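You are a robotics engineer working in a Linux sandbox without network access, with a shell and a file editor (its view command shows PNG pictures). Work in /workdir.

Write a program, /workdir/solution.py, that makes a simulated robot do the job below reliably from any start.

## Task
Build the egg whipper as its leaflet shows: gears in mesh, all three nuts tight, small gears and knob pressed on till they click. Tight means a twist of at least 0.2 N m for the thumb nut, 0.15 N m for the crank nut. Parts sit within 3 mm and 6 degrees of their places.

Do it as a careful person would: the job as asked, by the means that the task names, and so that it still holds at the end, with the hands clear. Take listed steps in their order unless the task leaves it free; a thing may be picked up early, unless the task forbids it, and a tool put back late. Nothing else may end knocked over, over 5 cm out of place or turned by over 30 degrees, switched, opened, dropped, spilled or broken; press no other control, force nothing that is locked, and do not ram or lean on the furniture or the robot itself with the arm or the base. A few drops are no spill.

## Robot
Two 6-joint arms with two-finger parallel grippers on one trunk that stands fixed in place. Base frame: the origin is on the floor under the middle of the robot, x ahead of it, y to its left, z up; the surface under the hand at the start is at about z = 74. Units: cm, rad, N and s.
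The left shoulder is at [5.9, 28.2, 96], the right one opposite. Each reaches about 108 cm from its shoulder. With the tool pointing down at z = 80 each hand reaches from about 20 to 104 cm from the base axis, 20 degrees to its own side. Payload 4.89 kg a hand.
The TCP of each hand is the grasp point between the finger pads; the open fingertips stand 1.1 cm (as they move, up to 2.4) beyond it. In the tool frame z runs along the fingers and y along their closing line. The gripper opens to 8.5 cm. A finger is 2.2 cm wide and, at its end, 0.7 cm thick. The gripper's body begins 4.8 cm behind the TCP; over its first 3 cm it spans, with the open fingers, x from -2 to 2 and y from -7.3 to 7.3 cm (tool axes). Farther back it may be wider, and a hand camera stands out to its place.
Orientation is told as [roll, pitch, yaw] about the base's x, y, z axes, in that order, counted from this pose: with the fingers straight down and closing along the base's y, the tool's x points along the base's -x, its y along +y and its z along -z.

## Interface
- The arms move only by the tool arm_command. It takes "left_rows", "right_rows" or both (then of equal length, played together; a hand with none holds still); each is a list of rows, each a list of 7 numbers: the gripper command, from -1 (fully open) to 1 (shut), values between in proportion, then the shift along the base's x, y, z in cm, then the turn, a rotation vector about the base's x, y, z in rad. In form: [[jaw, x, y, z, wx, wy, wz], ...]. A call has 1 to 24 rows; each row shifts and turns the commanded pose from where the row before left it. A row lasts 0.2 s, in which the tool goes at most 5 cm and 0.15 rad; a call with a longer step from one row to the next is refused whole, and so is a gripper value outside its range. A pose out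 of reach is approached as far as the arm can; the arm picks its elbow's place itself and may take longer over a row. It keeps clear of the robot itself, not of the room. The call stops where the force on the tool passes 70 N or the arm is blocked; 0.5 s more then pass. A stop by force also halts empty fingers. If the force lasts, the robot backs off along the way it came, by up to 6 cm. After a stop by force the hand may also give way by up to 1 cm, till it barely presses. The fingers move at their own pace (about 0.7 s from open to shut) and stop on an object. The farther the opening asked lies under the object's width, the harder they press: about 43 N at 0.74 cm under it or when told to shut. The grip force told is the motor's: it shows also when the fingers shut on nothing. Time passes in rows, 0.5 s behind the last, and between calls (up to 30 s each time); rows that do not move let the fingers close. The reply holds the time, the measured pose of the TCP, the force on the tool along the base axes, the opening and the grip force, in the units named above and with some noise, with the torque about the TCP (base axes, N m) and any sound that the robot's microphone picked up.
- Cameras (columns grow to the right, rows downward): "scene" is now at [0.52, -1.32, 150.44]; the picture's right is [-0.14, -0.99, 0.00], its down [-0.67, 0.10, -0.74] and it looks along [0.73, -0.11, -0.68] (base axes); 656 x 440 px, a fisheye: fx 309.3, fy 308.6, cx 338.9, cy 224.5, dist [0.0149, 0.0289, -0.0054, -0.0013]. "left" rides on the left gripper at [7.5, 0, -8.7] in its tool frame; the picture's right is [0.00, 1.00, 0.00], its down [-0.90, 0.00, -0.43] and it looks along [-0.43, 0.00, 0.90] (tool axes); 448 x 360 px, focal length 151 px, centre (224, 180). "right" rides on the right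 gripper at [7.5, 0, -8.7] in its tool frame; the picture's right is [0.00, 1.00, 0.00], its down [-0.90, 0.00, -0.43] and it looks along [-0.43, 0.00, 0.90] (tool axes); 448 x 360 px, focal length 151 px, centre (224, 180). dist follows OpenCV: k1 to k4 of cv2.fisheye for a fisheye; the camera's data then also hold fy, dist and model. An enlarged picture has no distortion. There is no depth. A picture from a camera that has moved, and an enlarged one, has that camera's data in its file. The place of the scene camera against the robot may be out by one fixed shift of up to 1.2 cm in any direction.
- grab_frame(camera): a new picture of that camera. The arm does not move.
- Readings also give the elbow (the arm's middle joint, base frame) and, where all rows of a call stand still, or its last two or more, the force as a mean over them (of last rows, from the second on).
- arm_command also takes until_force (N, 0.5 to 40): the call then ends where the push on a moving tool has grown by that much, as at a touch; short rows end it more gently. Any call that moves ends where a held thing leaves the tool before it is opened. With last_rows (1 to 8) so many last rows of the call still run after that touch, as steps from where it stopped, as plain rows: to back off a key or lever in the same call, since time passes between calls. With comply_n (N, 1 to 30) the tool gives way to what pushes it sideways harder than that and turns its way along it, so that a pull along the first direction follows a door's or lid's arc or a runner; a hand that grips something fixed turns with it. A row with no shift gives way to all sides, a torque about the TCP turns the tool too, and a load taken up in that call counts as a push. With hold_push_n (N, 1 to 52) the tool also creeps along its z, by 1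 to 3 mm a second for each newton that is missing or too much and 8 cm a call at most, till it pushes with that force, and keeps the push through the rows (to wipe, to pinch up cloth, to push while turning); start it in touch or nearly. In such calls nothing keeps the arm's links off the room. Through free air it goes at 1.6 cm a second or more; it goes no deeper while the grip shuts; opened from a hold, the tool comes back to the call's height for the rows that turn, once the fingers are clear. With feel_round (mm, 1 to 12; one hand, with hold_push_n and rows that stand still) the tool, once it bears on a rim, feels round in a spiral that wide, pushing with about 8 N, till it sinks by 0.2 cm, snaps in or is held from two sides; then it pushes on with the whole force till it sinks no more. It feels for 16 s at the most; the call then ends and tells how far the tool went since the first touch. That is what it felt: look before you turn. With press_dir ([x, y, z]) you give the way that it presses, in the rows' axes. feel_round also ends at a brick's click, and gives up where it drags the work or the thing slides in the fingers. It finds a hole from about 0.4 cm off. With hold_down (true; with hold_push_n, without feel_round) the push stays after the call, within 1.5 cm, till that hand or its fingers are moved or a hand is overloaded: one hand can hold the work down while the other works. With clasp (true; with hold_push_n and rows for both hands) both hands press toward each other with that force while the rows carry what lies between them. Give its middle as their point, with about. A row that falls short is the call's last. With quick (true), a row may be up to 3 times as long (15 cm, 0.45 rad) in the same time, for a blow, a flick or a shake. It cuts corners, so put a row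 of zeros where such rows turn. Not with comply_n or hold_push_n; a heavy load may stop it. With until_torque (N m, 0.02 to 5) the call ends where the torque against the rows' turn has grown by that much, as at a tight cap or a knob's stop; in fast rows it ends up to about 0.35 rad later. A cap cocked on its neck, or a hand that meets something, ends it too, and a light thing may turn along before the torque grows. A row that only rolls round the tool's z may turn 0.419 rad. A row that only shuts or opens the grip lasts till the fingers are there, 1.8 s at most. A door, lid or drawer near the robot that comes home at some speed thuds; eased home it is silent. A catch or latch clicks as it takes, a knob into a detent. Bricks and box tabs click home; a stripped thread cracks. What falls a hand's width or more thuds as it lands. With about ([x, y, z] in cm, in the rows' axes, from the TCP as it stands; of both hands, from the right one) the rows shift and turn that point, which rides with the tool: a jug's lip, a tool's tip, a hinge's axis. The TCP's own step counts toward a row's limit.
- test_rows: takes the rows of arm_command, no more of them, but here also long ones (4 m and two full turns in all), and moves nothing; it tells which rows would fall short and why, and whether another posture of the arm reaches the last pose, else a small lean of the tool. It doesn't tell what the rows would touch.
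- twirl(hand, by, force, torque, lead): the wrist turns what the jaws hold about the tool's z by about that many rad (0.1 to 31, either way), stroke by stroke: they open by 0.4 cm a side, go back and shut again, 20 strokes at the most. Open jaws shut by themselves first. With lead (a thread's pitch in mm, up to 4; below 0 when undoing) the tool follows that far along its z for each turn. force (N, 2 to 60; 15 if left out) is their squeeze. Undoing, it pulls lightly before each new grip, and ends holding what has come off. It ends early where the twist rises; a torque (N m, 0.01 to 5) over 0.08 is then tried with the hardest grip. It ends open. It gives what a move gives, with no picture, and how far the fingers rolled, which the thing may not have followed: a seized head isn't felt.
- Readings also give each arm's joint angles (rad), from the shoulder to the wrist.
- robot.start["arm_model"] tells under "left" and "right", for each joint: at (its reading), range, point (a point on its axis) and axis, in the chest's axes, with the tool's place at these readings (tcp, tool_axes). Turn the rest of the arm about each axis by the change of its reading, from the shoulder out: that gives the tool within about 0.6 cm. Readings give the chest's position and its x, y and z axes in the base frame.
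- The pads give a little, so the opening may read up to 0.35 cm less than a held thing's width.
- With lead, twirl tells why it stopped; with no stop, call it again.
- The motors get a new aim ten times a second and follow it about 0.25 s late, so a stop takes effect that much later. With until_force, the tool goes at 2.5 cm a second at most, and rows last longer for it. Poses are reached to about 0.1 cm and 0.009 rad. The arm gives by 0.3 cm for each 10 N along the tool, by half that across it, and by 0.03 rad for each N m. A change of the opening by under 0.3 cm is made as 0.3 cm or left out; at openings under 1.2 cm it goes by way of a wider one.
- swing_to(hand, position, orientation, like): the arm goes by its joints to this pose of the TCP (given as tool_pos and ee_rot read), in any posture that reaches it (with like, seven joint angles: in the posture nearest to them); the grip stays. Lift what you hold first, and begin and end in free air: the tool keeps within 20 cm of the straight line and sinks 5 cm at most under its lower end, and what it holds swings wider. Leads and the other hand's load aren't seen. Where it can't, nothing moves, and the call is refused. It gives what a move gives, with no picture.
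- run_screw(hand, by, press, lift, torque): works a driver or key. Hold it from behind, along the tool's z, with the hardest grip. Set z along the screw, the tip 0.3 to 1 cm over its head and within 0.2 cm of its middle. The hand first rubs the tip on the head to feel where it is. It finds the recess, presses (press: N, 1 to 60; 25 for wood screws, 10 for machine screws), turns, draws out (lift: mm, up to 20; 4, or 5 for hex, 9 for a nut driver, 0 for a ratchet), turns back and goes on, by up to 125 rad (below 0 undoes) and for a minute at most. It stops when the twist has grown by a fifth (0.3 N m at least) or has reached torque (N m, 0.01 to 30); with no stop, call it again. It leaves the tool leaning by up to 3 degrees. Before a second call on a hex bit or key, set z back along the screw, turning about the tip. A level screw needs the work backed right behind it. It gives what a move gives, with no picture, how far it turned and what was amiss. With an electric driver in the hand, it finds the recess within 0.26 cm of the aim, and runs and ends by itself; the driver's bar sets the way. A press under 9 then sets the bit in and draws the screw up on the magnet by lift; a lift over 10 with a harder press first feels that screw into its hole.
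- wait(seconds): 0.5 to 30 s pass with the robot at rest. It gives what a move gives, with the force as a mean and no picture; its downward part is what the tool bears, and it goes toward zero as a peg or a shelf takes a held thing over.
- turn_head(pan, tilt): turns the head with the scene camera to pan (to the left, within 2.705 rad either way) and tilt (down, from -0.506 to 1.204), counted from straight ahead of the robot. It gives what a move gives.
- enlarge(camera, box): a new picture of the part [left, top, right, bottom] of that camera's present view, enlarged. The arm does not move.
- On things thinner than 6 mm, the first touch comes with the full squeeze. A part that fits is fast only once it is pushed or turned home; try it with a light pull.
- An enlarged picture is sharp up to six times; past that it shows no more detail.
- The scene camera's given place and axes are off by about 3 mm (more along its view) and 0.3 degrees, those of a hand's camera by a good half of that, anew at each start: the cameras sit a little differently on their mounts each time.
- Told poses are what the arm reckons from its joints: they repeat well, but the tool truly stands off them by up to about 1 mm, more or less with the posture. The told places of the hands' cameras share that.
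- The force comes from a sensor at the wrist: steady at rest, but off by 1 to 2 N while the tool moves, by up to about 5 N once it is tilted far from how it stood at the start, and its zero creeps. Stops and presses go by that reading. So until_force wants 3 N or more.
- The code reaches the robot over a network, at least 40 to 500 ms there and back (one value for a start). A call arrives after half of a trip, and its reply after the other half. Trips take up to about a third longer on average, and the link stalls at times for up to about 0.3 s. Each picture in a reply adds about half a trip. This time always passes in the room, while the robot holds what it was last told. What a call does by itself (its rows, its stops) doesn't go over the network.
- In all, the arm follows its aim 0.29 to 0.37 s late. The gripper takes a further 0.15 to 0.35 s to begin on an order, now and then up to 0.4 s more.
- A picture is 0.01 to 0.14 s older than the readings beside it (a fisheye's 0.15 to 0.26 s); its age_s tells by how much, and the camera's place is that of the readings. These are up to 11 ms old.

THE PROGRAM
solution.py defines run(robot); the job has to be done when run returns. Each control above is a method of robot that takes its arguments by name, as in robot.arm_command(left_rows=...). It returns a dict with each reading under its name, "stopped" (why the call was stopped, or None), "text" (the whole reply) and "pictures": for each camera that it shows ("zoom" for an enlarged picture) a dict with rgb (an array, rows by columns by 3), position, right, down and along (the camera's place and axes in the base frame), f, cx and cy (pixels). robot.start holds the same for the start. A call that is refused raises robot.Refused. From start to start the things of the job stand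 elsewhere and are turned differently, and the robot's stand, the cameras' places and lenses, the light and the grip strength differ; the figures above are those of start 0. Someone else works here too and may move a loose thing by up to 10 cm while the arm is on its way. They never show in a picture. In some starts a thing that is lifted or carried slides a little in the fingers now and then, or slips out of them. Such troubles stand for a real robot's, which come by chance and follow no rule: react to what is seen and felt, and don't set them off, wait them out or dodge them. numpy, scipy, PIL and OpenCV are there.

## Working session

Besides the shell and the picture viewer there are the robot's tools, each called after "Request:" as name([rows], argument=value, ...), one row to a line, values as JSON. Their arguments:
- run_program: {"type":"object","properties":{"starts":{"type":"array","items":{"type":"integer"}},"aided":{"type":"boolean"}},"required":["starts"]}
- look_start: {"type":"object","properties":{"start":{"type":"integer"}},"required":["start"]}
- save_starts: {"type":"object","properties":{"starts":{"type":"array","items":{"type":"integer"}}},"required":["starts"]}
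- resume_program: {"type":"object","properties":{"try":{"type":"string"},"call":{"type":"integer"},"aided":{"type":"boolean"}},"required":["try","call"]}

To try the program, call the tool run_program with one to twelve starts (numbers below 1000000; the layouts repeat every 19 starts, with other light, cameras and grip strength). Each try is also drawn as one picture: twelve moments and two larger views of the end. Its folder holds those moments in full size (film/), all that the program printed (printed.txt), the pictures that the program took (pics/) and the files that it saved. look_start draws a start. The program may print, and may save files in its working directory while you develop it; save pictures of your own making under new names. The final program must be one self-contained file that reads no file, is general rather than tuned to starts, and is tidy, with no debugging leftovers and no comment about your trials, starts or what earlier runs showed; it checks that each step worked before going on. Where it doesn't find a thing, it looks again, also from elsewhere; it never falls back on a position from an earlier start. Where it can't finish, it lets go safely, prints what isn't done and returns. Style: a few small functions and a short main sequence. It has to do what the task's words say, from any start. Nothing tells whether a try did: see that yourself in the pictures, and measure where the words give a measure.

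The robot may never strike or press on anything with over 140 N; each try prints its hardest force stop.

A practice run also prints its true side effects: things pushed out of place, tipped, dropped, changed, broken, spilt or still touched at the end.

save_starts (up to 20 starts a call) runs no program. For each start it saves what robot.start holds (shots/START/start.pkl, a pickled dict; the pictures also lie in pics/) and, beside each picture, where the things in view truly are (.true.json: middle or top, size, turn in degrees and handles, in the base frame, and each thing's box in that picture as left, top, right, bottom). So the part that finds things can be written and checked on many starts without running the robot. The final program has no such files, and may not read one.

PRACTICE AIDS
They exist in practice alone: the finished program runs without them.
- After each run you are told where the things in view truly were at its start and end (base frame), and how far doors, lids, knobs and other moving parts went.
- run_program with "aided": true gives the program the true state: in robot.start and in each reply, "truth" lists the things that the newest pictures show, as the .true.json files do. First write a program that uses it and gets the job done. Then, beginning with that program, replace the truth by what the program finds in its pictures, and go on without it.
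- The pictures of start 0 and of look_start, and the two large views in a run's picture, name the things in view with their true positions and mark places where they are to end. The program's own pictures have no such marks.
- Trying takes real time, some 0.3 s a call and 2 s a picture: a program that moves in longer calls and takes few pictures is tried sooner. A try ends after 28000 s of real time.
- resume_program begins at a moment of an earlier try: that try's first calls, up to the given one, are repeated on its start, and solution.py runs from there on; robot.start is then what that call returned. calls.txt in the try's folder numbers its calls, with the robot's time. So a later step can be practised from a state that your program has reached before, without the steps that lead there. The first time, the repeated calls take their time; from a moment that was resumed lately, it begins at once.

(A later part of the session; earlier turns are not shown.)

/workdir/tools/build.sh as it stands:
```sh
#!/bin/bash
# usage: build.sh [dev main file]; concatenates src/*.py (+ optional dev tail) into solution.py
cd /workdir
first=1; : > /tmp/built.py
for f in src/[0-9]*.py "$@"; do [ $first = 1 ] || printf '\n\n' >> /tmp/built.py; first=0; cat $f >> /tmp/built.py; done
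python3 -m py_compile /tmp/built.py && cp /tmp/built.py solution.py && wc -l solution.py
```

```bash
cd /workdir; cat src/70_steps.py
```

```text
# ---------------------------------------------------------------- mounting a part

def remeasure(bench, view, part, spread, above=-1.0):
    """Measure a mounted part anew; a plate takes the whole assembly along. Returns whether it showed well."""
    frame, support = refine([view], part.kind, part.pose, spread, bench.hiding(part), above=above)
    if support > 0.5:
        shift_part(bench, part, frame)
    return support > 0.5


def shift_part(bench, part, frame):
    change = frame @ inv(part.pose)
    for thing in bench.things:
        if thing is part or thing.mounted and part.kind in PLATES:
            thing.pose = change @ thing.pose


def measure_assembly(bench, arm):
    """Measure where the whipper stands, by its topmost plate; returns whether it was about where it had been."""
    plate = next(thing for kind in PLATES for thing in bench.all(kind, mounted=True))
    kind, spread = plate.kind, (0.5, 0.5, 0.03, 0.002, 0.002, 0.06)
    if remeasure(bench, arm.look(plate.middle, kind.span), plate, spread):
        return True
    view = arm.look(plate.middle, kind.span + 12)
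    for _, frame in candidates(view, kind, square(plate.pose[:3, 3], 12), 1, [shift(z=plate.pose[2, 3] - TABLE)]):
        shift_part(bench, plate, shift(*frame[:2, 3], plate.pose[2, 3]) @ spin(yaw_of(frame)))
    return False


def sight(bench, arm, step, host):
    """Measure the assembly and then the host, from above the place where the load is to go."""
    for _ in range(3):
        seat = best_seat(bench, arm, step.seats(host))
        bench.go_over(arm, shift(z=step.entry) @ seat @ inv(arm.hold), moved(host.pose, step.marks))
        if measure_assembly(bench, arm):
            break
    else:
        raise Trouble("the whipper is not where it was")
    if host.kind is CRANK:
        turn_to_fit(arm.look(host.pose[:3, 3], CRANK.radius + 0.5), host, CRANK.edges, 0.3)
    points = moved(host.pose, step.marks)
    view = arm.look(points.mean(0), norm(points - points.mean(0), axis=1).max() + 1.2)
    spread = (0.25, 0.25, 0.03, 0.002, 0.002, 0.03 if host.kind is CRANK else 0.002)
    if not remeasure(bench, view, host, spread, step.marks[:, 2].min() - 2.5) and host.kind not in PLATES:
        raise Trouble(f"the {host.kind.name} does not show well")
    if step.kind is CRANK:
        turn_to_fit(view, host, SQUARE_END, 0.04)


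def turn_to_fit(view, thing, edges, blur):
    """Turn a thing about its own axis to where the edges fit the view best."""
    poses = thing.pose @ spin(np.arange(720) * pi / 360)
    thing.pose = poses[edge_score(view, edges, poses, blur).argmax()]


def meshed(bench, arm, seat):
    """The seat, turned so that a gear in the hand meets the gaps of its neighbour."""
    mates = bench.all(SMALL_GEAR, mounted=True)
    if arm.load.kind not in (SMALL_GEAR, LARGE_GEAR) or not mates:
        return seat
    mate, tooth = min(mates, key=lambda gear: norm((gear.pose - seat)[:2, 3])), arm.load.kind.period
    remeasure(bench, arm.look(mate.middle, 3), mate, (0.1, 0.1, 0.03, 0.002, 0.002, 0.27))
    bearing = np.arctan2(*(seat - mate.pose)[1::-1, 3])
    wanted = bearing + pi + tooth * (0.5 - (yaw_of(mate.pose) - bearing) / mate.kind.period)
    return seat @ spin(wrap(wanted - yaw_of(seat), tooth))


def line_up(arm, goal):
    """Bring the load to the goal by what the camera sees of it, in the smallest steps that the arm can make."""
    for attempt in range(5):
        check_hold(arm)
        turn = turn_of(goal @ inv(arm.load.pose))
        turn = 0.009 * np.round(turn / 0.009) * (abs(turn) > 0.005 + 0.002 * attempt)
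        target = nudged(arm.aim, np.r_[0, 0, 0, turn])
        way = (goal - target @ arm.hold)[:3, 3]
        way = 0.1 * np.round(way / 0.1) * (abs(way) > array([0.055, 0.055, 0.2]) + 0.005 * attempt)
        if not (way.any() or turn.any()):
            return
        arm.move(pose(way) @ target, 1.0)


def lower_into(arm, seat, step):
    """Lower the load into its seat; where it catches, push gently, then feel round. Returns whether it got there."""
    def height():
        return (arm.tool @ arm.hold - seat)[2, 3] - proud

    if arm.overreach() > 0.3:
        raise Trouble(f"the {step.kind.name} has ridden up in the fingers")
    proud = max(step.proud, arm.short())
    feel_down(arm, height(), 0.6, 6.0)
    for rows, feeling in ((14, {}), (2, {"feel_round": 3}), (2, {"feel_round": 3})):
        if height() > 0.3 and arm.holds():
            arm.follow([arm.aim] * rows, hold_push_n=8, press_dir=[0, 0, -1], **feeling)
    if not arm.holds():
        raise Trouble(f"the {step.kind.name} has left the fingers")
    if -0.5 < height() < 0.3:
        return True
    arm.lift(step.entry + 1 - proud - height(), 0.5)
    return False


def insert(bench, arm, step, host):
    """Put the load into its seat on the host, and keep hold of it."""
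    for _ in range(3):
        sight(bench, arm, step, host)
        seat = meshed(bench, arm, best_seat(bench, arm, step.seats(host)))
        above = shift(z=step.entry + 1) @ seat
        check_hold(arm)
        bench.travel(arm, above @ inv(arm.hold))
        line_up(arm, above)
        arm.sounds.clear()
        if lower_into(arm, seat, step):
            return
    raise Trouble(f"the {step.kind.name} does not go in")


def press(bench, arm, step):
    """Push the load on until it clicks."""
    for force in (30, 38):
        if "snap" not in arm.sounds:
            arm.lift(-1.8, 0.15, until_force=force)
    if "snap" not in arm.sounds:
        raise Trouble(f"the {arm.load.kind.name} does not click")


def screw(bench, arm, step, twist):
    """Run the nut in the fingers down its thread until it takes well over the twist; the hand follows it down."""
    seated, rolled = arm.aim[2, 3] + arm.overreach() - step.proud, 0.0
    for _ in range(6):
        reply = arm.twirl(31, torque=1.4 * twist, lead=THREAD_PITCH)
        rolled, why = rolled + reply.get("fingers rolled", 0), reply["stopped"] or ""
        arm.open_to(step.kind.grip.width + 1.2)
        arm.lift(seated + step.proud * max(1 - rolled / THREAD_ROLL, 0) - arm.aim[2, 3])
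        if "rose to the torque" in why or any(float(held) > 1.15 * twist for held in re.findall(r"([\d.]+) N m", why)):
            return
    bench.faults.append(f"the {step.kind.name} is not tight")


def tighten_thumb_nut(bench, arm, step):
    screw(bench, arm, step, 0.2)


def tighten_crank_nut(bench, arm, step):
    """The other hand blocks the crank while the nut is tightened; then the crank is turned as in the leaflet."""
    crank, other = bench.all(CRANK, mounted=True)[0], bench.other(arm)
    stop = pose((4.6, 0, 0.5), (0, pi / 3, 0)) @ spin(array(ACROSS)) @ DOWN @ shift(z=-fingertip(0))
    tools = combined(crank.pose @ ANY_TURN[2:-1], stop)
    costs = awkwardness(bench, other, tools, 0) + awkwardness(bench, other, tools @ shift(z=-9), 0)
    costs += 0.1 * abs(tools[:, 1, 3] - 24 * tools[:, 1, 2] - other.shoulder[1])
    if not np.isfinite(costs.min()):
        raise Trouble("the other hand cannot reach the crank")
    tool, other.jaw = tools[costs.argmin()], 1.0
    bench.travel(other, tool @ shift(z=-9))
    other.move(tool, 1.5)
    screw(bench, arm, step, 0.15)
    with suppress(Trouble):
        other.move(tool @ shift(z=-9), 1.5)
        bench.park(other)
        wanted = yaw_of(bench.all(BASE, mounted=True)[0].pose) + CRANK_BEARING
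        crank.pose = crank.pose @ spin(wanted - yaw_of(crank.pose))
        turn_gears(bench, arm, (np.arctan2(*-tool[1::-1, 2]) + 0.35 - wanted - 0.1) % (2 * pi) + 0.1)


def turn_gears(bench, arm, angle):
    """Turn the gears by the crank nut; teeth that catch on each other are freed by a short turn back."""
    at_nut, meshing = arm.aim, True
    for _ in range(6):
        angle -= arm.twirl(angle if meshing else -0.4).get("fingers rolled", angle)
        arm.lift(3.0)
        meshing = in_mesh(bench, arm)
        bench.travel(arm, shift(z=3.0) @ at_nut)
        arm.move(at_nut)
        if meshing and angle < 0.6:
            break
    if not meshing:
        bench.faults.append("the gears are not in mesh")


def in_mesh(bench, arm):
    """Look at the small gears: one that stands tooth on tooth with its neighbour leans away from its place."""
    gears = bench.all(SMALL_GEAR, mounted=True)
    bench.go_over(arm, arm.aim, np.vstack([gear.outline for gear in gears]))
    measure_assembly(bench, arm)
    for gear in gears:
        view = arm.look(gear.middle, SMALL_GEAR.span + 1)
        frame, support = refine([view], SMALL_GEAR, gear.pose, (0.3, 0.3, 0.3, 0.15, 0.15, 0.27), bench.hiding(gear))
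        if support > 0.6 and norm((frame - gear.pose)[:2] @ (0, 0, SMALL_GEAR.height, 1)) > 0.42:
            return False
    return True


def confirm(bench, arm, thing, step, host):
    """See that the part, let go of, sits where it should; in doubt, measure the assembly and look again from above.

    For a part that has clicked or been tightened, that is proof enough.
    """
    spread = (0.2, 0.2, 0.3, 0.03, 0.03 + step.droop / 4, 0.03 + step.droop / 4)
    for in_doubt in (False, True):
        if in_doubt:
            bench.go_over(arm, arm.aim, thing.outline, thing)
            measure_assembly(bench, arm)
        seat = step.seats(host)[0]
        seat = seat if thing.kind in PLATES else seat @ spin(yaw_of(thing.pose) - yaw_of(seat))
        view = arm.look(thing.middle, thing.kind.span + 1)
        drooping = seat @ pose(turn=(0, step.droop, 0))
        frame, support = refine([view], thing.kind, drooping, spread, bench.hiding(thing), axes=seat)
        if support > 0.55 and norm((frame - seat)[:3, 3]) < 0.45:
            thing.pose, thing.mounted = seat, True
            shift_part(bench, thing, shift(*frame[:2, 3], seat[2, 3]) @ spin(yaw_of(frame)))
            return
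    if not step.finish:
        raise Trouble(f"the {thing.kind.name} does not sit in its place")
    thing.pose, thing.mounted = seat, True


# ---------------------------------------------------------------- the leaflet's steps

@dataclass
class Step:
    kind: Kind
    host: Kind                   # what it goes on
    place: tuple                 # where it ends, in the host's frame
    entry: float                 # how far above that place it first meets the host
    marks: np.ndarray            # the points of the host that it has to find its way over or into
    proud: float = 0.0           # how far above its place it comes to rest by itself
    finish: object = None        # what takes it the rest of the way
    which: int = 0               # which of the hosts
    droop: float = 0.0           # how far it sags about its y until it is screwed down

    def seats(self, host):
        turns = {DECK: ANY_TURN[:1], BRIDGE: ANY_TURN[:1], CRANK: ANY_TURN[::6]}.get(self.kind, ANY_TURN)
        return host.pose @ shift(*self.place) @ turns


def rim(radius, z, *places):
    return np.vstack([ring(radius, z, *at, count=8)[:, :3] for at in places or [(0, 0)]])


THREAD_PITCH = 1.25              # mm
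THREAD_ROLL = 38.0               # about how far a nut turns from the end of its thread to its seat
CRANK_BEARING = 3.4              # on the base: over its foot, and away from the funnel
STEPS = [
    Step(BOWL, BASE, (0, 0, 1.6), 12.8, rim(6, 2.3)),
    Step(DECK, BASE, (0, 0, 9.2), 5.2, rim(0.35, 14.4, *POSTS)),
    *(Step(BEATER, DECK, (*at, -5.95), 6.5, rim(1.54, 0.5, at)) for at in BEATER_HOLES),
    *(Step(SMALL_GEAR, BEATER, (0, 0, 7.3), 1.2, rim(1.3, 7.4), 0.1, press, which) for which in (0, 1)),
    Step(LARGE_GEAR, DECK, (*SHAFT, 0.5), 2.4, np.r_[rim(0.4, 2.1, SHAFT), rim(0.8, 0.5, FUNNEL_HOLE)]),
    *(Step(SLEEVE, BASE, (*at, 9.7), 4.7, rim(0.35, 14.4, at)) for at in POSTS),
    Step(BRIDGE, BASE, (0, 0, 12.4), 6.4, rim(0.35, 14.4, *POSTS)),
    *(Step(THUMB_NUT, BASE, (*at, 13.2), 1.2, rim(0.35, 14.4, at), 0.77, tighten_thumb_nut) for at in POSTS),
    Step(CRANK, LARGE_GEAR, (0, 0, 7.04), 2.05, rim(0.6, 8.0), droop=0.2),
    Step(CRANK_NUT, LARGE_GEAR, (0, 0, 8.04), 1.05, rim(0.3, 9.1), 0.6, tighten_crank_nut),
    Step(KNOB, CRANK, (*CRANK_PIN, 1.0), 1.45, rim(0.9, 2.45, CRANK_PIN), 0.1, press),
    Step(FUNNEL, BRIDGE, (*FUNNEL_HOLE, -3.5), 4.3, rim(0.85, 0.8, FUNNEL_HOLE)),
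    Step(STRAINER, FUNNEL, (0, 0, 5.8), 0.9, rim(2.6, 6.7))]


def mount(bench, step):
    host = bench.all(step.host, mounted=True)[step.which]
    arm = fetch(bench, step.kind, step.seats(host), upright=bool(step.finish))
    insert(bench, arm, step, host)
    if step.finish:
        step.finish(bench, arm, step)
    confirm(bench, arm, let_go(arm), step, host)
    bench.tried.clear()


def persist(bench, action, *details):
    """Do the action; after trouble of any sort, free the hands and try again. Returns whether it was done."""
    for attempt in range(10):
        try:
            if attempt:
                free_hands(bench)
            action(bench, *details)
            return True
        except Exception as trouble:
            print(f"Trouble: {trouble}.")
    return False


def withdraw(bench):
    """Let go of whatever is still held, on the table or on what lies below it, and take both arms away."""
    with suppress(Exception):
        free_hands(bench)
    for arm in sorted(bench.arms, key=lambda arm: not arm.load):
        with suppress(Exception):
            if arm.load:
                feel_down(arm, arm.tool[2, 3] - TABLE)
                let_go(arm)
            bench.park(arm)


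def run(robot):
    bench, to_do = Bench(robot), list(STEPS)
    if persist(bench, take_stock):
        while to_do and persist(bench, mount, to_do[0]):
            to_do.pop(0)
    withdraw(bench)
    faults = bench.faults + [f"the {step.kind.name} is not mounted" for step in to_do]
    print(f"Not done: {', '.join(faults)}." if faults else "The egg whipper is built.")
```

```bash
cd /workdir; cp -r src /tmp/src_ctx15a; tools/build.sh tools/dev.py tools/inject.py
```

```text
2050 solution.py
```

Request:
run_program(starts=[156,157,158,159,160,161], aided=true)

```text
start 156: the program ran to its end; ended at 430 s after 243 calls; force stops 9, the hardest at 107 N; side effects: none; picture: runs/046_start156/film.png
truly, at the start (base frame, cm): whipper base middle [51.7, 1.6, 81.2], turned 148.0 degrees; whipper bowl middle [55.6, -21.2, 77.8], turned -82.0 degrees; gear deck middle [50.2, 26.1, 76.6], turned -26.0 degrees; bridge plate middle [69.6, 23.8, 75.8], turned -93.0 degrees; beater middle [88.0, -27.4, 78.2], turned 46.0 degrees; beater middle [62.8, -35.6, 78.2], turned -136.0 degrees; large gear middle [76.7, -6.4, 78.5], turned 121.0 degrees; spacer sleeve middle [86.2, 33.8, 75.3], turned 54.0 degrees; spacer sleeve middle [79.2, 23.2, 75.3], turned 44.0 degrees; crank arm middle [74.7, 4.4, 75.2], turned 180.0 degrees; funnel middle [72.4, -33.7, 80.1], turned -93.0 degrees; yolk strainer middle [82.8, -38.5, 74.9], turned -166.0 degrees; small gear middle [38.7, -24.7, 74.8], turned 24.0 degrees; small gear middle [91.0, -41.3, 74.8], turned -74.0 degrees; thumb nut middle [80.6, 43.8, 74.8], turned 143.0 degrees; thumb nut middle [62.8, 42.2, 74.8], turned -177.0 degrees
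truly, at the end (base frame, cm): whipper base middle [51.7, 1.6, 81.2], turned 148.0 degrees; whipper bowl middle [51.4, 1.0, 79.4], turned -28.0 degrees; gear deck middle [51.4, 1.1, 84.5], turned 148.0 degrees; bridge plate middle [69.6, 23.8, 75.8], turned -93.0 degrees; beater middle [54.2, 1.7, 81.6], turned 44.0 degrees; beater middle [48.7, 2.2, 84.9], turned -42.0 degrees; large gear middle [76.7, -6.4, 78.5], turned 121.0 degrees; spacer sleeve middle [86.2, 33.8, 75.3], turned 54.0 degrees; spacer sleeve middle [79.2, 23.2, 75.3], turned 44.0 degrees; crank arm middle [74.7, 4.4, 75.2], turned 180.0 degrees; funnel middle [72.4, -33.7, 80.1], turned -93.0 degrees; yolk strainer middle [82.8, -38.5, 74.9], turned -166.0 degrees; small gear middle [38.7, -24.7, 74.8], turned 24.0 degrees; small gear middle [91.0, -41.3, 74.8], turned -74.0 degrees; thumb nut middle [80.6, 43.8, 74.8], turned 143.0 degrees; thumb nut middle [62.8, 42.2, 74.8], turned -177.0 degrees
Not done: the beater is not mounted, the small gear is not mounted, the small gear is not mounted, the large gear is not mounted, the sleeve is not mounted, the sleeve is not mounted, the bridge is not mounted, the thumb nut is not mounted, the thumb nut is not mounted, the crank is not mounted, the crank nut is not mounted, the knob is not mounted, the funnel is not mounted, the strainer is not mounted.

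start 157: the program ran to its end; ended at 1544 s after 613 calls; force stops 0; side effects: none; picture: runs/046_start157/film.png
truly, at the start (base frame, cm): whipper base middle [46.1, -10.5, 81.2], turned -3.0 degrees; whipper bowl middle [62.4, -38.4, 77.8], turned -67.0 degrees; gear deck middle [62.6, 11.1, 76.6], turned -97.0 degrees; bridge plate middle [75.5, 9.6, 75.8], turned -97.0 degrees; beater middle [73.9, -51.7, 78.2], turned -155.0 degrees; beater middle [63.0, -25.8, 78.2], turned -67.0 degrees; large gear middle [81.1, -20.8, 78.5], turned -163.0 degrees; spacer sleeve middle [51.5, 28.5, 75.3], turned 60.0 degrees; spacer sleeve middle [75.8, 30.2, 75.3], turned 144.0 degrees; crank arm middle [67.3, -14.6, 75.2], turned 141.0 degrees; funnel middle [77.4, -43.2, 80.1], turned -88.0 degrees; yolk strainer middle [87.6, -52.1, 74.9], turned 121.0 degrees; small gear middle [54.8, -52.2, 74.8], turned 164.0 degrees; small gear middle [51.9, -24.4, 74.8], turned 57.0 degrees; thumb nut middle [95.8, 13.7, 74.8], turned -114.0 degrees; thumb nut middle [49.3, 3.0, 74.8], turned -175.0 degrees
truly, at the end (base frame, cm): whipper base middle [46.1, -10.5, 81.2], turned -3.0 degrees; whipper bowl middle [46.1, -9.9, 79.4], turned -71.0 degrees; gear deck middle [46.2, -9.9, 84.5], turned -2.0 degrees; bridge plate middle [75.5, 9.6, 75.8], turned -97.0 degrees; beater middle [44.0, -11.8, 81.6], turned -152.0 degrees; beater middle [50.4, -10.3, 85.0], turned -71.0 degrees; large gear middle [81.1, -20.8, 78.5], turned -163.0 degrees; spacer sleeve middle [51.5, 28.5, 75.3], turned 60.0 degrees; spacer sleeve middle [75.8, 30.2, 75.3], turned 144.0 degrees; crank arm middle [67.3, -14.6, 75.2], turned 141.0 degrees; funnel middle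 [77.4, -43.2, 80.1], turned -88.0 degrees; yolk strainer middle [87.6, -52.1, 74.9], turned 121.0 degrees; small gear middle [54.8, -52.2, 74.8], turned 164.0 degrees; small gear middle [51.9, -24.4, 74.8], turned 57.0 degrees; thumb nut middle [95.8, 13.7, 74.8], turned -114.0 degrees; thumb nut middle [49.3, 3.0, 74.8], turned -175.0 degrees
Not done: the beater is not mounted, the small gear is not mounted, the small gear is not mounted, the large gear is not mounted, the sleeve is not mounted, the sleeve is not mounted, the bridge is not mounted, the thumb nut is not mounted, the thumb nut is not mounted, the crank is not mounted, the crank nut is not mounted, the knob is not mounted, the funnel is not mounted, the strainer is not mounted.

start 158: the program crashed; ended at 275 s after 176 calls; force stops 0; side effects: none; picture: runs/046_start158/film.png
truly, at the start (base frame, cm): whipper base middle [68.1, -5.3, 81.2], turned -96.0 degrees; whipper bowl middle [65.6, -25.0, 77.8], turned -90.0 degrees; gear deck middle [55.5, 17.4, 76.1], turned -12.0 degrees; bridge plate middle [81.5, 20.3, 75.8], turned -90.0 degrees; beater middle [88.2, -45.8, 78.2], turned 54.0 degrees; beater middle [70.0, -42.2, 78.2], turned -156.0 degrees; large gear middle [87.1, -11.6, 78.5], turned 44.0 degrees; spacer sleeve middle [79.7, 35.0, 75.3], turned 26.0 degrees; spacer sleeve middle [61.2, 38.6, 75.3], turned 101.0 degrees; crank arm middle [85.0, 4.2, 75.2], turned 100.0 degrees; funnel middle [83.5, -36.7, 80.1], turned -106.0 degrees; yolk strainer middle [104.9, -46.2, 74.9], turned -63.0 degrees; small gear middle [45.8, -31.1, 74.8], turned -163.0 degrees; small gear middle [96.8, -37.4, 74.8], turned 75.0 degrees; thumb nut middle [42.0,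 29.9, 74.8], turned 18.0 degrees; thumb nut middle [60.1, 30.9, 74.8], turned 78.0 degrees
truly, at the end (base frame, cm): whipper base middle [68.1, -5.3, 81.2], turned -96.0 degrees; whipper bowl middle [68.8, -5.5, 79.4], turned -85.0 degrees; gear deck middle [68.8, -5.4, 84.5], turned -96.0 degrees; bridge plate middle [81.5, 20.3, 75.8], turned -90.0 degrees; beater middle [67.0, -3.0, 81.6], turned 48.0 degrees; beater middle [67.9, -11.7, 88.0], turned -167.0 degrees; large gear middle [87.1, -11.6, 78.5], turned 44.0 degrees; spacer sleeve middle [79.7, 35.0, 75.3], turned 26.0 degrees; spacer sleeve middle [61.2, 38.6, 75.3], turned 101.0 degrees; crank arm middle [85.0, 4.2, 75.2], turned 100.0 degrees; funnel middle [83.5, -36.7, 80.1], turned -106.0 degrees; small gear middle [45.8, -31.1, 74.8], turned -163.0 degrees; thumb nut middle [42.0, 29.9, 74.8], turned 18.0 degrees; thumb nut middle [60.1, 30.9, 74.8], turned 78.0 degrees; crank nut middle [89.8, 33.2, 74.8], turned 82.0 degrees; crank knob middle [94.8, 25.4, 75.2], turned -150.0 degrees
   ~~~~~^^^^^^^^^^^^^^^^^^^^^^^^^^^
  File "solution.py", line 1967, in print
    if _sys.exc_info()[0] and not isinstance(_sys.exc_info()[1], Trouble): log('BUG', _tb.format_exc())
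                                                                           ~~~^^^^^^^^^^^^^^^^^^^^^^^^^
  File "solution.py", line 1924, in log
    def log(*a): print(*a, file=_LOG, flush=True)
                 ~~~~~^^^^^^^^^^^^^^^^^^^^^^^^^^^
  File "solution.py", line 1967, in print
    if _sys.exc_info()[0] and not isinstance(_sys.exc_info()[1], Trouble): log('BUG', _tb.format_exc())
                                                                                      ~~~~~~~~~~~~~~^^
    return "".join(format_exception(sys.exception(), limit=limit, chain=chain))
                   ~~~~~~~~~~~~~~~~^^^^^^^^^^^^^^^^^^^^^^^^^^^^^^^^^^^^^^^^^^^
    return list(te.format(chain=chain, colorize=colorize))
    yield from _ctx.emit(exc.stack.format(colorize=colorize))
                         ~~~~~~~~~~~~~~~~^^^^^^^^^^^^^^^^^^^
    formatted_frame = self.format_frame_summary(frame_summary, colorize=colorize)
    if frame_summary._dedented_lines and frame_summary._dedented_lines.strip():
       ^^^^^^^^^^^^^^^^^^^^^^^^^^^^^
    self._lines_dedented = textwrap.dedent(self._lines)
                           ~~~~~~~~~~~~~~~^^^^^^^^^^^^^
    text = re.sub(r'(?m)^' + margin, '', text)
    return _compile(pattern, flags).sub(repl, string, count)
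           ~~~~~~~~^^^^^^^^^^^^^^^^
RecursionError: maximum recursion depth exceeded

start 159: the program ran to its end; ended at 1794 s after 903 calls; force stops 0; side effects: none; picture: runs/046_start159/film.png
truly, at the start (base frame, cm): whipper base middle [52.5, -5.0, 81.2], turned -172.0 degrees; whipper bowl middle [46.7, -23.9, 77.8], turned 18.0 degrees; gear deck middle [38.1, 23.9, 76.0], turned 78.0 degrees; bridge plate middle [64.7, 21.3, 75.8], turned -96.0 degrees; beater middle [83.6, -30.7, 78.2], turned 99.0 degrees; beater middle [37.0, -37.6, 78.2], turned -140.0 degrees; large gear middle [73.6, -9.1, 78.5], turned 13.0 degrees; spacer sleeve middle [47.1, 38.1, 75.3], turned -176.0 degrees; spacer sleeve middle [71.9, 32.8, 75.3], turned -27.0 degrees; crank arm middle [67.1, 3.2, 75.2], turned 82.0 degrees; funnel middle [79.7, -48.6, 77.3], turned 151.0 degrees; yolk strainer middle [93.6, -43.3, 74.9], turned -134.0 degrees; small gear middle [64.2, -24.3, 74.8], turned -6.0 degrees; small gear middle [62.0, -41.3, 74.8], turned 144.0 degrees; thumb nut middle [79.4, 29.4, 74.8], turned -37.0 degrees; thumb nut middle [46.0, 46.4, 74.8], turned -1.0 degrees
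truly, at the end (base frame, cm): whipper base middle [52.5, -4.9, 81.2], turned -172.0 degrees; whipper bowl middle [52.6, -5.6, 79.4], turned 6.0 degrees; gear deck middle [52.6, -5.6, 84.5], turned -172.0 degrees; bridge plate middle [52.9, -7.4, 86.8], turned -172.0 degrees; beater middle [50.3, -4.0, 81.5], turned -45.0 degrees; beater middle [54.5, -3.3, 81.5], turned 6.0 degrees; large gear middle [56.6, -8.5, 88.3], turned -148.0 degrees; spacer sleeve middle [60.7, -4.4, 85.1], turned -167.0 degrees; spacer sleeve middle [44.4, -6.7, 85.1], turned -22.0 degrees; crank arm middle [58.8, -7.2, 92.0], turned 29.0 degrees; funnel middle [49.6, -9.0, 86.1], turned 158.0 degrees; yolk strainer middle [49.7, -9.0, 89.4], turned -135.0 degrees; small gear middle [54.5, -3.3, 85.4], turned 138.0 degrees; small gear middle [50.3, -4.0, 85.4], turned 20.0 degrees; thumb nut middle [44.5, -6.7, 88.0], turned 173.0 degrees; thumb nut middle [60.7, -4.4, 88.0], turned -38.0 degrees
The egg whipper is built.

start 160: the program ran to its end; ended at 2838 s after 1447 calls; force stops 0; side effects: none; picture: runs/046_start160/film.png
truly, at the start (base frame, cm): whipper base middle [71.0, -1.4, 81.2], turned -91.0 degrees; whipper bowl middle [70.2, -21.1, 77.8], turned -85.0 degrees; gear deck middle [66.9, 25.7, 76.6], turned -86.0 degrees; bridge plate middle [79.9, 26.6, 75.8], turned -86.0 degrees; beater middle [90.3, -28.3, 78.2], turned -171.0 degrees; beater middle [90.6, -13.8, 78.2], turned -76.0 degrees; large gear middle [84.5, 8.7, 78.5], turned -92.0 degrees; spacer sleeve middle [61.2, 40.6, 75.3], turned 33.0 degrees; spacer sleeve middle [57.6, 10.8, 75.3], turned 94.0 degrees; crank arm middle [42.3, 6.4, 75.2], turned 84.0 degrees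; funnel middle [58.3, -35.1, 77.3], turned 9.0 degrees; yolk strainer middle [95.3, -46.1, 74.9], turned -176.0 degrees; small gear middle [53.9, -15.7, 74.8], turned 163.0 degrees; small gear middle [66.7, -33.5, 74.8], turned -122.0 degrees; thumb nut middle [54.4, 38.3, 74.8], turned -71.0 degrees; thumb nut middle [91.1, 25.0, 74.8], turned 115.0 degrees
truly, at the end (base frame, cm): whipper base middle [71.0, -1.5, 81.2], turned -91.0 degrees; whipper bowl middle [71.7, -1.4, 79.4], turned -26.0 degrees; gear deck middle [71.7, -1.5, 84.5], turned -91.0 degrees; bridge plate middle [73.5, -1.5, 86.8], turned -91.0 degrees; beater middle [69.7, -3.5, 81.5], turned 133.0 degrees; large gear middle [75.1, 2.0, 88.3], turned -74.0 degrees; spacer sleeve middle [71.6, 6.7, 85.1], turned 34.0 degrees; spacer sleeve middle [71.6, -9.7, 85.1], turned 94.0 degrees; crank arm middle [74.5, 4.5, 92.0], turned 103.0 degrees; funnel middle [74.5, -5.0, 86.1], turned 73.0 degrees; yolk strainer middle [95.3, -46.1, 74.9], turned -176.0 degrees; small gear middle [69.7, 0.7, 85.4], turned -39.0 degrees; small gear middle [69.7, -3.5, 85.4], turned 61.0 degrees; thumb nut middle [71.5, -9.7, 88.0], turned -101.0 degrees; thumb nut middle [71.7, 6.7, 88.0], turned 81.0 degrees; crank nut middle [75.1, 2.0, 92.5], turned -30.0 degrees
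Not done: the funnel is not mounted, the strainer is not mounted.

start 161: the program ran to its end; ended at 1096 s after 899 calls; force stops 0; side effects: none; picture: runs/046_start161/film.png
truly, at the start (base frame, cm): whipper base middle [59.4, -4.1, 81.2], turned -94.0 degrees; whipper bowl middle [46.4, -24.0, 77.8], turned -99.0 degrees; gear deck middle [43.1, 35.4, 75.2], turned 91.0 degrees; bridge plate middle [75.5, 20.8, 75.8], turned -84.0 degrees; beater middle [58.3, -24.4, 78.2], turned 122.0 degrees; beater middle [86.8, -42.7, 78.2], turned -118.0 degrees; large gear middle [75.1, -4.5, 78.5], turned -104.0 degrees; spacer sleeve middle [67.1, 38.3, 75.3], turned 139.0 degrees; spacer sleeve middle [41.4, 2.3, 75.3], turned -105.0 degrees; crank arm middle [76.3, 5.2, 75.2], turned -161.0 degrees; funnel middle [63.0, -32.3, 77.3], turned -100.0 degrees; yolk strainer middle [79.0, -48.6, 74.9], turned -90.0 degrees; small gear middle [42.0, -36.1, 74.8], turned -105.0 degrees; small gear middle [94.7, -34.9, 74.8], turned 160.0 degrees; thumb nut middle [45.0, 22.4, 74.8], turned 167.0 degrees; thumb nut middle [61.8, 43.5, 74.8], turned 6.0 degrees
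truly, at the end (base frame, cm): whipper base middle [59.4, -4.1, 81.2], turned -94.0 degrees; whipper bowl middle [60.1, -4.3, 79.4], turned -69.0 degrees; gear deck middle [60.1, -4.1, 84.5], turned -94.0 degrees; bridge plate middle [75.5, 20.8, 75.8], turned -84.0 degrees; beater middle [64.5, -1.2, 85.3], turned 164.0 degrees; beater middle [58.3, -1.9, 81.6], turned -117.0 degrees; large gear middle [75.1, -4.5, 78.5], turned -104.0 degrees; spacer sleeve middle [67.1, 38.3, 75.3], turned 139.0 degrees; spacer sleeve middle [41.4, 2.3, 75.3], turned -105.0 degrees; crank arm middle [76.3, 5.2, 75.2], turned -161.0 degrees; funnel middle [63.0, -32.3, 77.3], turned -100.0 degrees; yolk strainer middle [79.0, -48.6, 74.9], turned -90.0 degrees; small gear middle [42.0, -36.1, 74.8], turned -105.0 degrees; small gear middle [94.7, -34.9, 74.8], turned 160.0 degrees; thumb nut middle [45.0, 22.4, 74.8], turned 167.0 degrees; thumb nut middle [61.8, 43.5, 74.8], turned 6.0 degrees
Not done: the beater is not mounted, the small gear is not mounted, the small gear is not mounted, the large gear is not mounted, the sleeve is not mounted, the sleeve is not mounted, the bridge is not mounted, the thumb nut is not mounted, the thumb nut is not mounted, the crank is not mounted, the crank nut is not mounted, the knob is not mounted, the funnel is not mounted, the strainer is not mounted.
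```

```bash
cd /workdir; for s in 156 157 158 161; do echo "=== $s"; grep -n -E "DROP|INSPECT|RECOVERED|FAILED|!!|BUG|step|stopped|force on" runs/046_start$s/log.txt | cut -c1-260 | head -50; done
```

```text
=== 156
13:-- step 0 bowl call 26
34:-- step 1 deck call 49
46:  #69 r219 arm_c {'until_force': 6.0} z=86.36 F=[ 0.5 -0.2 -0.4] M=[0.05 0.07 0.03] open=0.59 stopped in row 23 (left hand): FORCE 
51:-- step 2 beater call 72
64:  #92 r262 arm_c {'until_force': 6.0} z=86.04 F=[0.5 0.7 1.8] M=[-0.14  0.06  0.01] open=3.52 stopped in row 24 (right hand): FORCE 
69:-- step 3 beater call 95
79:DROP 0 beater at [50.675  3.951 92.791] call 111
80:!! Trouble: dropped on purpose.
83:-- step 3 beater call 116
84:  INSPECT beater False [50.657  3.935 74.   ] tilt 0 TRUE [([48.7, 2.2, 84.9], 81)]
125:  INSPECT beater False [ 87.337 -26.604  75.203] tilt 85 TRUE [([54.2, 1.7, 81.6], 0)]
135:  #176 r595 arm_c {} z=95.11 F=[ 0.1 -1.2  0.6] M=[0.11 0.04 0.06] open=4.99 stopped in row 3 (left hand): the force on the tool passed its limit at 70 N (the readings are from after the stop); the commanded pose is now the measured one [('stops so far', '
136:!! Trouble: the left arm stopped: stopped in row 3 (left hand): the force on the tool passed its limit at 70 N (the readings are from after the stop); the commanded pose is now the measured one.
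139:-- step 3 beater call 178
140:  #179 r598 arm_c {} z=92.79 F=[-3.7 -1.7 -0.7] M=[ 0.18 -0.37  0.06] open=4.99 stopped in row 2 (left hand): the force on the tool passed its limit at 70 N (the readings are from after the stop); the commanded pose is now the measured one [('stops so far'
141:!! Trouble: the left arm stopped: stopped in row 2 (left hand): the force on the tool passed its limit at 70 N (the readings are from after the stop); the commanded pose is now the measured one.
144:-- step 3 beater call 181
145:  #182 r602 arm_c {} z=91.23 F=[-7.1 -0.9 -4.6] M=[ 0.05 -0.56  0.13] open=4.99 stopped in row 1 (left hand): the force on the tool passed its limit at 70 N (the readings are from after the stop); the commanded pose is now the measured one [('stops so far'
146:!! Trouble: the left arm stopped: stopped in row 1 (left hand): the force on the tool passed its limit at 70 N (the readings are from after the stop); the commanded pose is now the measured one.
149:-- step 3 beater call 184
150:  #185 r604 arm_c {} z=90.38 F=[-0.5 -1.  -1.2] M=[ 0.08 -0.05  0.06] open=4.99 stopped in row 1 (left hand): the force on the tool passed its limit at 70 N (the readings are from after the stop); the commanded pose is now the measured one [('stops so far'
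151:!! Trouble: the left arm stopped: stopped in row 1 (left hand): the force on the tool passed its limit at 70 N (the readings are from after the stop); the commanded pose is now the measured one.
154:-- step 3 beater call 187
156:  #190 r610 arm_c {} z=93.26 F=[-5.6 -0.4  2.7] M=[ 0.09 -0.64  0.16] open=4.99 stopped in row 2 (left hand): the force on the tool passed its limit at 73 N (the readings are from after the stop); the commanded pose is now the measured one [('stops so far'
157:!! Trouble: the left arm stopped: stopped in row 2 (left hand): the force on the tool passed its limit at 73 N (the readings are from after the stop); the commanded pose is now the measured one.
160:-- step 3 beater call 192
161:  #193 r613 arm_c {} z=91.26 F=[-7.4 -0.4 -5.1] M=[ 0.   -0.62  0.17] open=4.99 stopped in row 1 (left hand): the force on the tool passed its limit at 70 N (the readings are from after the stop); the commanded pose is now the measured one [('stops so far'
162:!! Trouble: the left arm stopped: stopped in row 1 (left hand): the force on the tool passed its limit at 70 N (the readings are from after the stop); the commanded pose is now the measured one.
165:-- step 3 beater call 195
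167:  #198 r618 arm_c {} z=94.45 F=[0.9 1.4 9.9] M=[-0.06  0.52 -0.02] open=4.99 stopped in row 1 (left hand): the force on the tool passed its limit at 107 N (the readings are from after the stop); the commanded pose is now the measured one [('stops so far', 
168:!! Trouble: the left arm stopped: stopped in row 1 (left hand): the force on the tool passed its limit at 107 N (the readings are from after the stop); the commanded pose is now the measured one.
171:-- step 3 beater call 200
219:  #237 r664 arm_c {} z=95.51 F=[-71.6  -7.9   4.9] M=[ 0.63 -6.95  0.95] open=4.99 stopped in row 1 (left hand): the force on the tool passed its limit at 74 N (the readings are from after the stop); the commanded pose is now the measured one [('stops so f
220:!! Trouble: the left arm stopped: stopped in row 1 (left hand): the force on the tool passed its limit at 74 N (the readings are from after the stop); the commanded pose is now the measured one.
223:-- step 3 beater call 239
224:  #240 r668 arm_c {} z=93.67 F=[-6.9 -0.7 -2.6] M=[ 0.05 -0.59  0.12] open=4.99 stopped in row 2 (left hand): the force on the tool passed its limit at 70 N (the readings are from after the stop); the commanded pose is now the measured one [('stops so far'
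225:!! Trouble: the left arm stopped: stopped in row 2 (left hand): the force on the tool passed its limit at 70 N (the readings are from after the stop); the commanded pose is now the measured one.
226:FAILED
230:!! Not done: the beater is not mounted, the small gear is not mounted, the small gear is not mounted, the large gear is not mounted, the sleeve is not mounted, the sleeve is not mounted, the bridge is not mounted, the thumb nut is not mounted, the thumb nu
=== 157
13:-- step 0 bowl call 27
36:-- step 1 deck call 54
49:  #75 r214 arm_c {'until_force': 6.0} z=86.33 F=[ 0.  -0.4  1.2] M=[-0.01 -0.1  -0.01] open=0.60 stopped in row 23 (left hand): FORCE 
54:-- step 2 beater call 78
64:DROP 0 beater at [ 44.001 -11.732  92.802] call 95
65:!! Trouble: dropped on purpose.
68:-- step 2 beater call 100
69:  INSPECT beater False [ 43.982 -11.75   74.   ] tilt 0 TRUE [([50.4, -10.3, 85.0], 78)]
80:  INSPECT beater True [ 73.893 -51.841  73.982] tilt 0 TRUE [([73.9, -51.7, 78.2], 0)]
92:  #129 r302 arm_c {'until_force': 6.0} z=86.09 F=[-0.2 -1.3  1.5] M=[ 0.19 -0.04  0.  ] open=3.52 stopped in row 24 (right hand): FORCE 
98:RECOVERED 0 x in 79 s
99:-- step 3 beater call 132
111:  INSPECT beater False [ 93.557 -42.594  75.203] tilt 85 TRUE [([50.4, -10.3, 85.0], 78)]
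120:  INSPECT beater False [92.095 11.713 75.203] tilt 85 TRUE [([50.4, -10.3, 85.0], 78)]
138:  INSPECT beater False [ 89.402 -41.516  75.203] tilt 85 TRUE [([50.4, -10.3, 85.0], 78)]
144:  INSPECT beater False [ 83.686 -34.324  75.203] tilt 85 TRUE [([50.4, -10.3, 85.0], 78)]
145:!! Trouble: the beater cannot be found.
148:-- step 3 beater call 245
160:  INSPECT beater False [ 93.503 -42.594  75.203] tilt 85 TRUE [([50.4, -10.3, 85.0], 78)]
161:  INSPECT beater False [91.82  11.775 75.203] tilt 85 TRUE [([50.4, -10.3, 85.0], 78)]
178:  INSPECT beater False [ 87.549 -40.837  75.203] tilt 85 TRUE [([50.4, -10.3, 85.0], 78)]
187:  INSPECT beater False [ 83.665 -34.316  75.203] tilt 85 TRUE [([50.4, -10.3, 85.0], 78)]
188:!! Trouble: the beater cannot be found.
191:-- step 3 beater call 350
202:  INSPECT beater False [ 93.695 -42.669  75.203] tilt 85 TRUE [([50.4, -10.3, 85.0], 78)]
211:  INSPECT beater False [92.078 11.706 75.203] tilt 85 TRUE [([50.4, -10.3, 85.0], 78)]
229:  INSPECT beater False [ 87.617 -40.901  75.203] tilt 85 TRUE [([50.4, -10.3, 85.0], 78)]
235:  INSPECT beater False [ 83.5   -33.726  75.203] tilt 85 TRUE [([50.4, -10.3, 85.0], 78)]
236:!! Trouble: the beater cannot be found.
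239:-- step 3 beater call 462
251:  INSPECT beater False [ 93.521 -42.588  75.203] tilt 85 TRUE [([50.4, -10.3, 85.0], 78)]
268:  INSPECT beater False [92.043 11.707 75.203] tilt 85 TRUE [([50.4, -10.3, 85.0], 78)]
287:  INSPECT beater False [ 89.48  -41.509  75.203] tilt 85 TRUE [([50.4, -10.3, 85.0], 78)]
296:  INSPECT beater False [ 83.53  -33.748  75.203] tilt 85 TRUE [([50.4, -10.3, 85.0], 78)]
317:  INSPECT beater False [107.494 -41.458  75.203] tilt 85 TRUE [([50.4, -10.3, 85.0], 78)]
318:!! Trouble: the beater cannot be found.
319:FAILED
322:!! Not done: the beater is not mounted, the small gear is not mounted, the small gear is not mounted, the large gear is not mounted, the sleeve is not mounted, the sleeve is not mounted, the bridge is not mounted, the thumb nut is not mounted, the thumb nu
=== 158
13:-- step 0 bowl call 27
43:-- step 1 deck call 52
55:  #71 r184 arm_c {'until_force': 6.0} z=86.30 F=[-0.8  0.8 -0.4] M=[-0.1  -0.04 -0.01] open=0.60 stopped in row 23 (left hand): FORCE 
60:-- step 2 beater call 74
67:DROP 0 beater at [ 68.215 -10.533  94.722] call 87
68:!! Trouble: dropped on purpose.
71:-- step 2 beater call 92
83:  INSPECT beater False [ 68.144 -10.439  74.   ] tilt 0 TRUE [([68.2, -10.4, 88.0], 0)]
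90:  INSPECT beater True [ 88.327 -45.796  73.917] tilt 0 TRUE [([88.2, -45.8, 78.2], 0)]
104:  #134 r273 arm_c {'until_force': 6.0} z=86.01 F=[0.1 0.5 0.7] M=[-0.05 -0.01  0.01] open=3.52 stopped in row 24 (right hand): FORCE 
110:RECOVERED 0 x in 84 s
111:-- step 3 beater call 137
163:    _mount(b, step); tru(b, step.kind.name)
166:    arm = fetch(bench, step.kind, step.seats(host), upright=bool(step.finish))
199:BUG Traceback (most recent call last):
210:    _mount(b, step); tru(b, step.kind.name)
213:    arm = fetch(bench, step.kind, step.seats(host), upright=bool(step.finish))
246:BUG Traceback (most recent call last):
257:    _mount(b, step); tru(b, step.kind.name)
260:    arm = fetch(bench, step.kind, step.seats(host), upright=bool(step.finish))
293:BUG Traceback (most recent call last):
304:    _mount(b, step); tru(b, step.kind.name)
307:    arm = fetch(bench, step.kind, step.seats(host), upright=bool(step.finish))
340:BUG Traceback (most recent call last):
351:    _mount(b, step); tru(b, step.kind.name)
354:    arm = fetch(bench, step.kind, step.seats(host), upright=bool(step.finish))
387:BUG Traceback (most recent call last):
398:    _mount(b, step); tru(b, step.kind.name)
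401:    arm = fetch(bench, step.kind, step.seats(host), upright=bool(step.finish))
434:BUG Traceback (most recent call last):
445:    _mount(b, step); tru(b, step.kind.name)
448:    arm = fetch(bench, step.kind, step.seats(host), upright=bool(step.finish))
481:BUG Traceback (most recent call last):
492:    _mount(b, step); tru(b, step.kind.name)
495:    arm = fetch(bench, step.kind, step.seats(host), upright=bool(step.finish))
528:BUG Traceback (most recent call last):
539:    _mount(b, step); tru(b, step.kind.name)
542:    arm = fetch(bench, step.kind, step.seats(host), upright=bool(step.finish))
575:BUG Traceback (most recent call last):
586:    _mount(b, step); tru(b, step.kind.name)
589:    arm = fetch(bench, step.kind, step.seats(host), upright=bool(step.finish))
622:BUG Traceback (most recent call last):
633:    _mount(b, step); tru(b, step.kind.name)
636:    arm = fetch(bench, step.kind, step.seats(host), upright=bool(step.finish))
669:BUG Traceback (most recent call last):
680:    _mount(b, step); tru(b, step.kind.name)
683:    arm = fetch(bench, step.kind, step.seats(host), upright=bool(step.finish))
716:BUG Traceback (most recent call last):
727:    _mount(b, step); tru(b, step.kind.name)
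730:    arm = fetch(bench, step.kind, step.seats(host), upright=bool(step.finish))
=== 161
13:-- step 0 bowl call 27
29:  #47 r123 arm_c {'until_force': 6.0} z=83.58 F=[-0.1  0.3  0.9] M=[-0.04 -0.02  0.03] open=0.43 stopped in row 1 (right hand): FORCE 
34:-- step 1 deck call 50
46:  #70 r172 arm_c {'until_force': 6.0} z=86.25 F=[-0.3  0.3 -0.1] M=[-0.07  0.07  0.  ] open=0.60 stopped in row 23 (left hand): FORCE 
51:-- step 2 beater call 73
61:DROP 0 beater at [58.34  -1.882 92.79 ] call 90
62:!! Trouble: dropped on purpose.
65:-- step 2 beater call 95
68:  INSPECT beater False [58.274 -1.901 74.   ] tilt 0 TRUE [([64.1, -1.6, 85.3], 85)]
84:  INSPECT beater True [ 86.882 -42.667  73.974] tilt 0 TRUE [([86.8, -42.7, 78.2], 0)]
95:  #126 r257 arm_c {'until_force': 6.0} z=86.10 F=[0.  0.4 1.4] M=[-0.02 -0.01  0.01] open=3.53 stopped in row 24 (right hand): FORCE 
101:RECOVERED 0 x in 73 s
102:-- step 3 beater call 129
129:  INSPECT beater False [ 89.627 -21.595  75.203] tilt 85 TRUE [([64.5, -1.2, 85.3], 85)]
140:  INSPECT beater False [93.713 19.561 75.203] tilt 85 TRUE [([64.5, -1.2, 85.3], 85)]
180:  INSPECT beater False [87.516 18.814 75.203] tilt 85 TRUE [([64.5, -1.2, 85.3], 85)]
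191:  INSPECT beater False [92.894 18.829 75.203] tilt 85 TRUE [([64.5, -1.2, 85.3], 85)]
192:  INSPECT beater False [ 78.815 -21.253  75.203] tilt 85 TRUE [([64.5, -1.2, 85.3], 85)]
349:  INSPECT beater False [ 63.8   -45.93   75.203] tilt 85 TRUE [([64.5, -1.2, 85.3], 85)]
491:  INSPECT beater False [ 57.112 -52.788  75.203] tilt 85 TRUE [([58.3, -1.9, 81.6], 0)]
592:  INSPECT beater False [ 63.735 -51.857  75.203] tilt 85 TRUE [([64.5, -1.2, 85.3], 85)]
593:!! Trouble: the beater cannot be found.
596:-- step 3 beater call 496
637:  INSPECT beater False [ 88.338 -35.267  75.203] tilt 85 TRUE [([64.5, -1.2, 85.3], 85)]
660:  INSPECT beater False [94.307 19.747 75.203] tilt 85 TRUE [([64.5, -1.2, 85.3], 85)]
705:  INSPECT beater False [87.521 18.817 75.203] tilt 85 TRUE [([64.5, -1.2, 85.3], 85)]
716:  INSPECT beater False [92.863 18.832 75.203] tilt 85 TRUE [([64.5, -1.2, 85.3], 85)]
718:  INSPECT beater False [ 78.861 -21.539  75.203] tilt 85 TRUE [([64.5, -1.2, 85.3], 85)]
863:  INSPECT beater False [ 63.633 -46.119  75.203] tilt 85 TRUE [([64.5, -1.2, 85.3], 85)]
1028:  INSPECT beater False [ 57.535 -51.889  75.203] tilt 85 TRUE [([58.3, -1.9, 81.6], 0)]
1146:  INSPECT beater False [ 63.168 -53.104  75.203] tilt 85 TRUE [([64.5, -1.2, 85.3], 85)]
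1147:!! Trouble: the beater cannot be found.
1148:FAILED
1151:!! Not done: the beater is not mounted, the small gear is not mounted, the small gear is not mounted, the large gear is not mounted, the sleeve is not mounted, the sleeve is not mounted, the bridge is not mounted, the thumb nut is not mounted, the thumb n
```

```bash
cd /workdir; for s in 159 160; do echo "=== $s"; grep -n -E "DROP|RECOVERED|FAILED|!!|BUG" runs/046_start$s/log.txt | cut -c1-220 | head -50; done
```

```text
=== 159
140:DROP 0 large gear at [60.952 -4.961 99.   ] call 178
141:!! Trouble: dropped on purpose.
276:RECOVERED 0 x in 169 s
367:DROP 0 thumb nut at [67.848 17.354 89.378] call 404
368:!! Trouble: dropped on purpose.
504:RECOVERED 0 x in 350 s
512:DROP 0 crank at [59.699 -9.66  96.648] call 565
513:!! Trouble: dropped on purpose.
650:RECOVERED 0 x in 182 s
659:DROP 0 crank nut at [64.197 -8.74  98.507] call 699
660:!! Trouble: dropped on purpose.
696:RECOVERED 0 x in 332 s
778:DROP 0 strainer at [ 78.059 -29.782  91.926] call 866
779:!! Trouble: dropped on purpose.
809:RECOVERED 0 x in 58 s
812:!! The egg whipper is built.
=== 160
105:DROP 0 small gear at [61.032 -5.307 93.22 ] call 149
106:!! Trouble: dropped on purpose.
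178:RECOVERED 0 x in 118 s
195:DROP 0 small gear at [ 66.823 -33.482  96.   ] call 234
196:!! Trouble: dropped on purpose.
232:RECOVERED 0 x in 70 s
449:DROP 0 knob at [46.505 22.487 87.   ] call 552
450:!! Trouble: dropped on purpose.
546:RECOVERED 0 x in 189 s
557:DROP 0 funnel at [74.653 -5.007 95.348] call 664
558:!! Trouble: dropped on purpose.
917:!! Trouble: the funnel cannot be found.
1332:!! Trouble: the funnel cannot be found.
1333:FAILED
1336:!! Not done: the funnel is not mounted, the strainer is not mounted.
```

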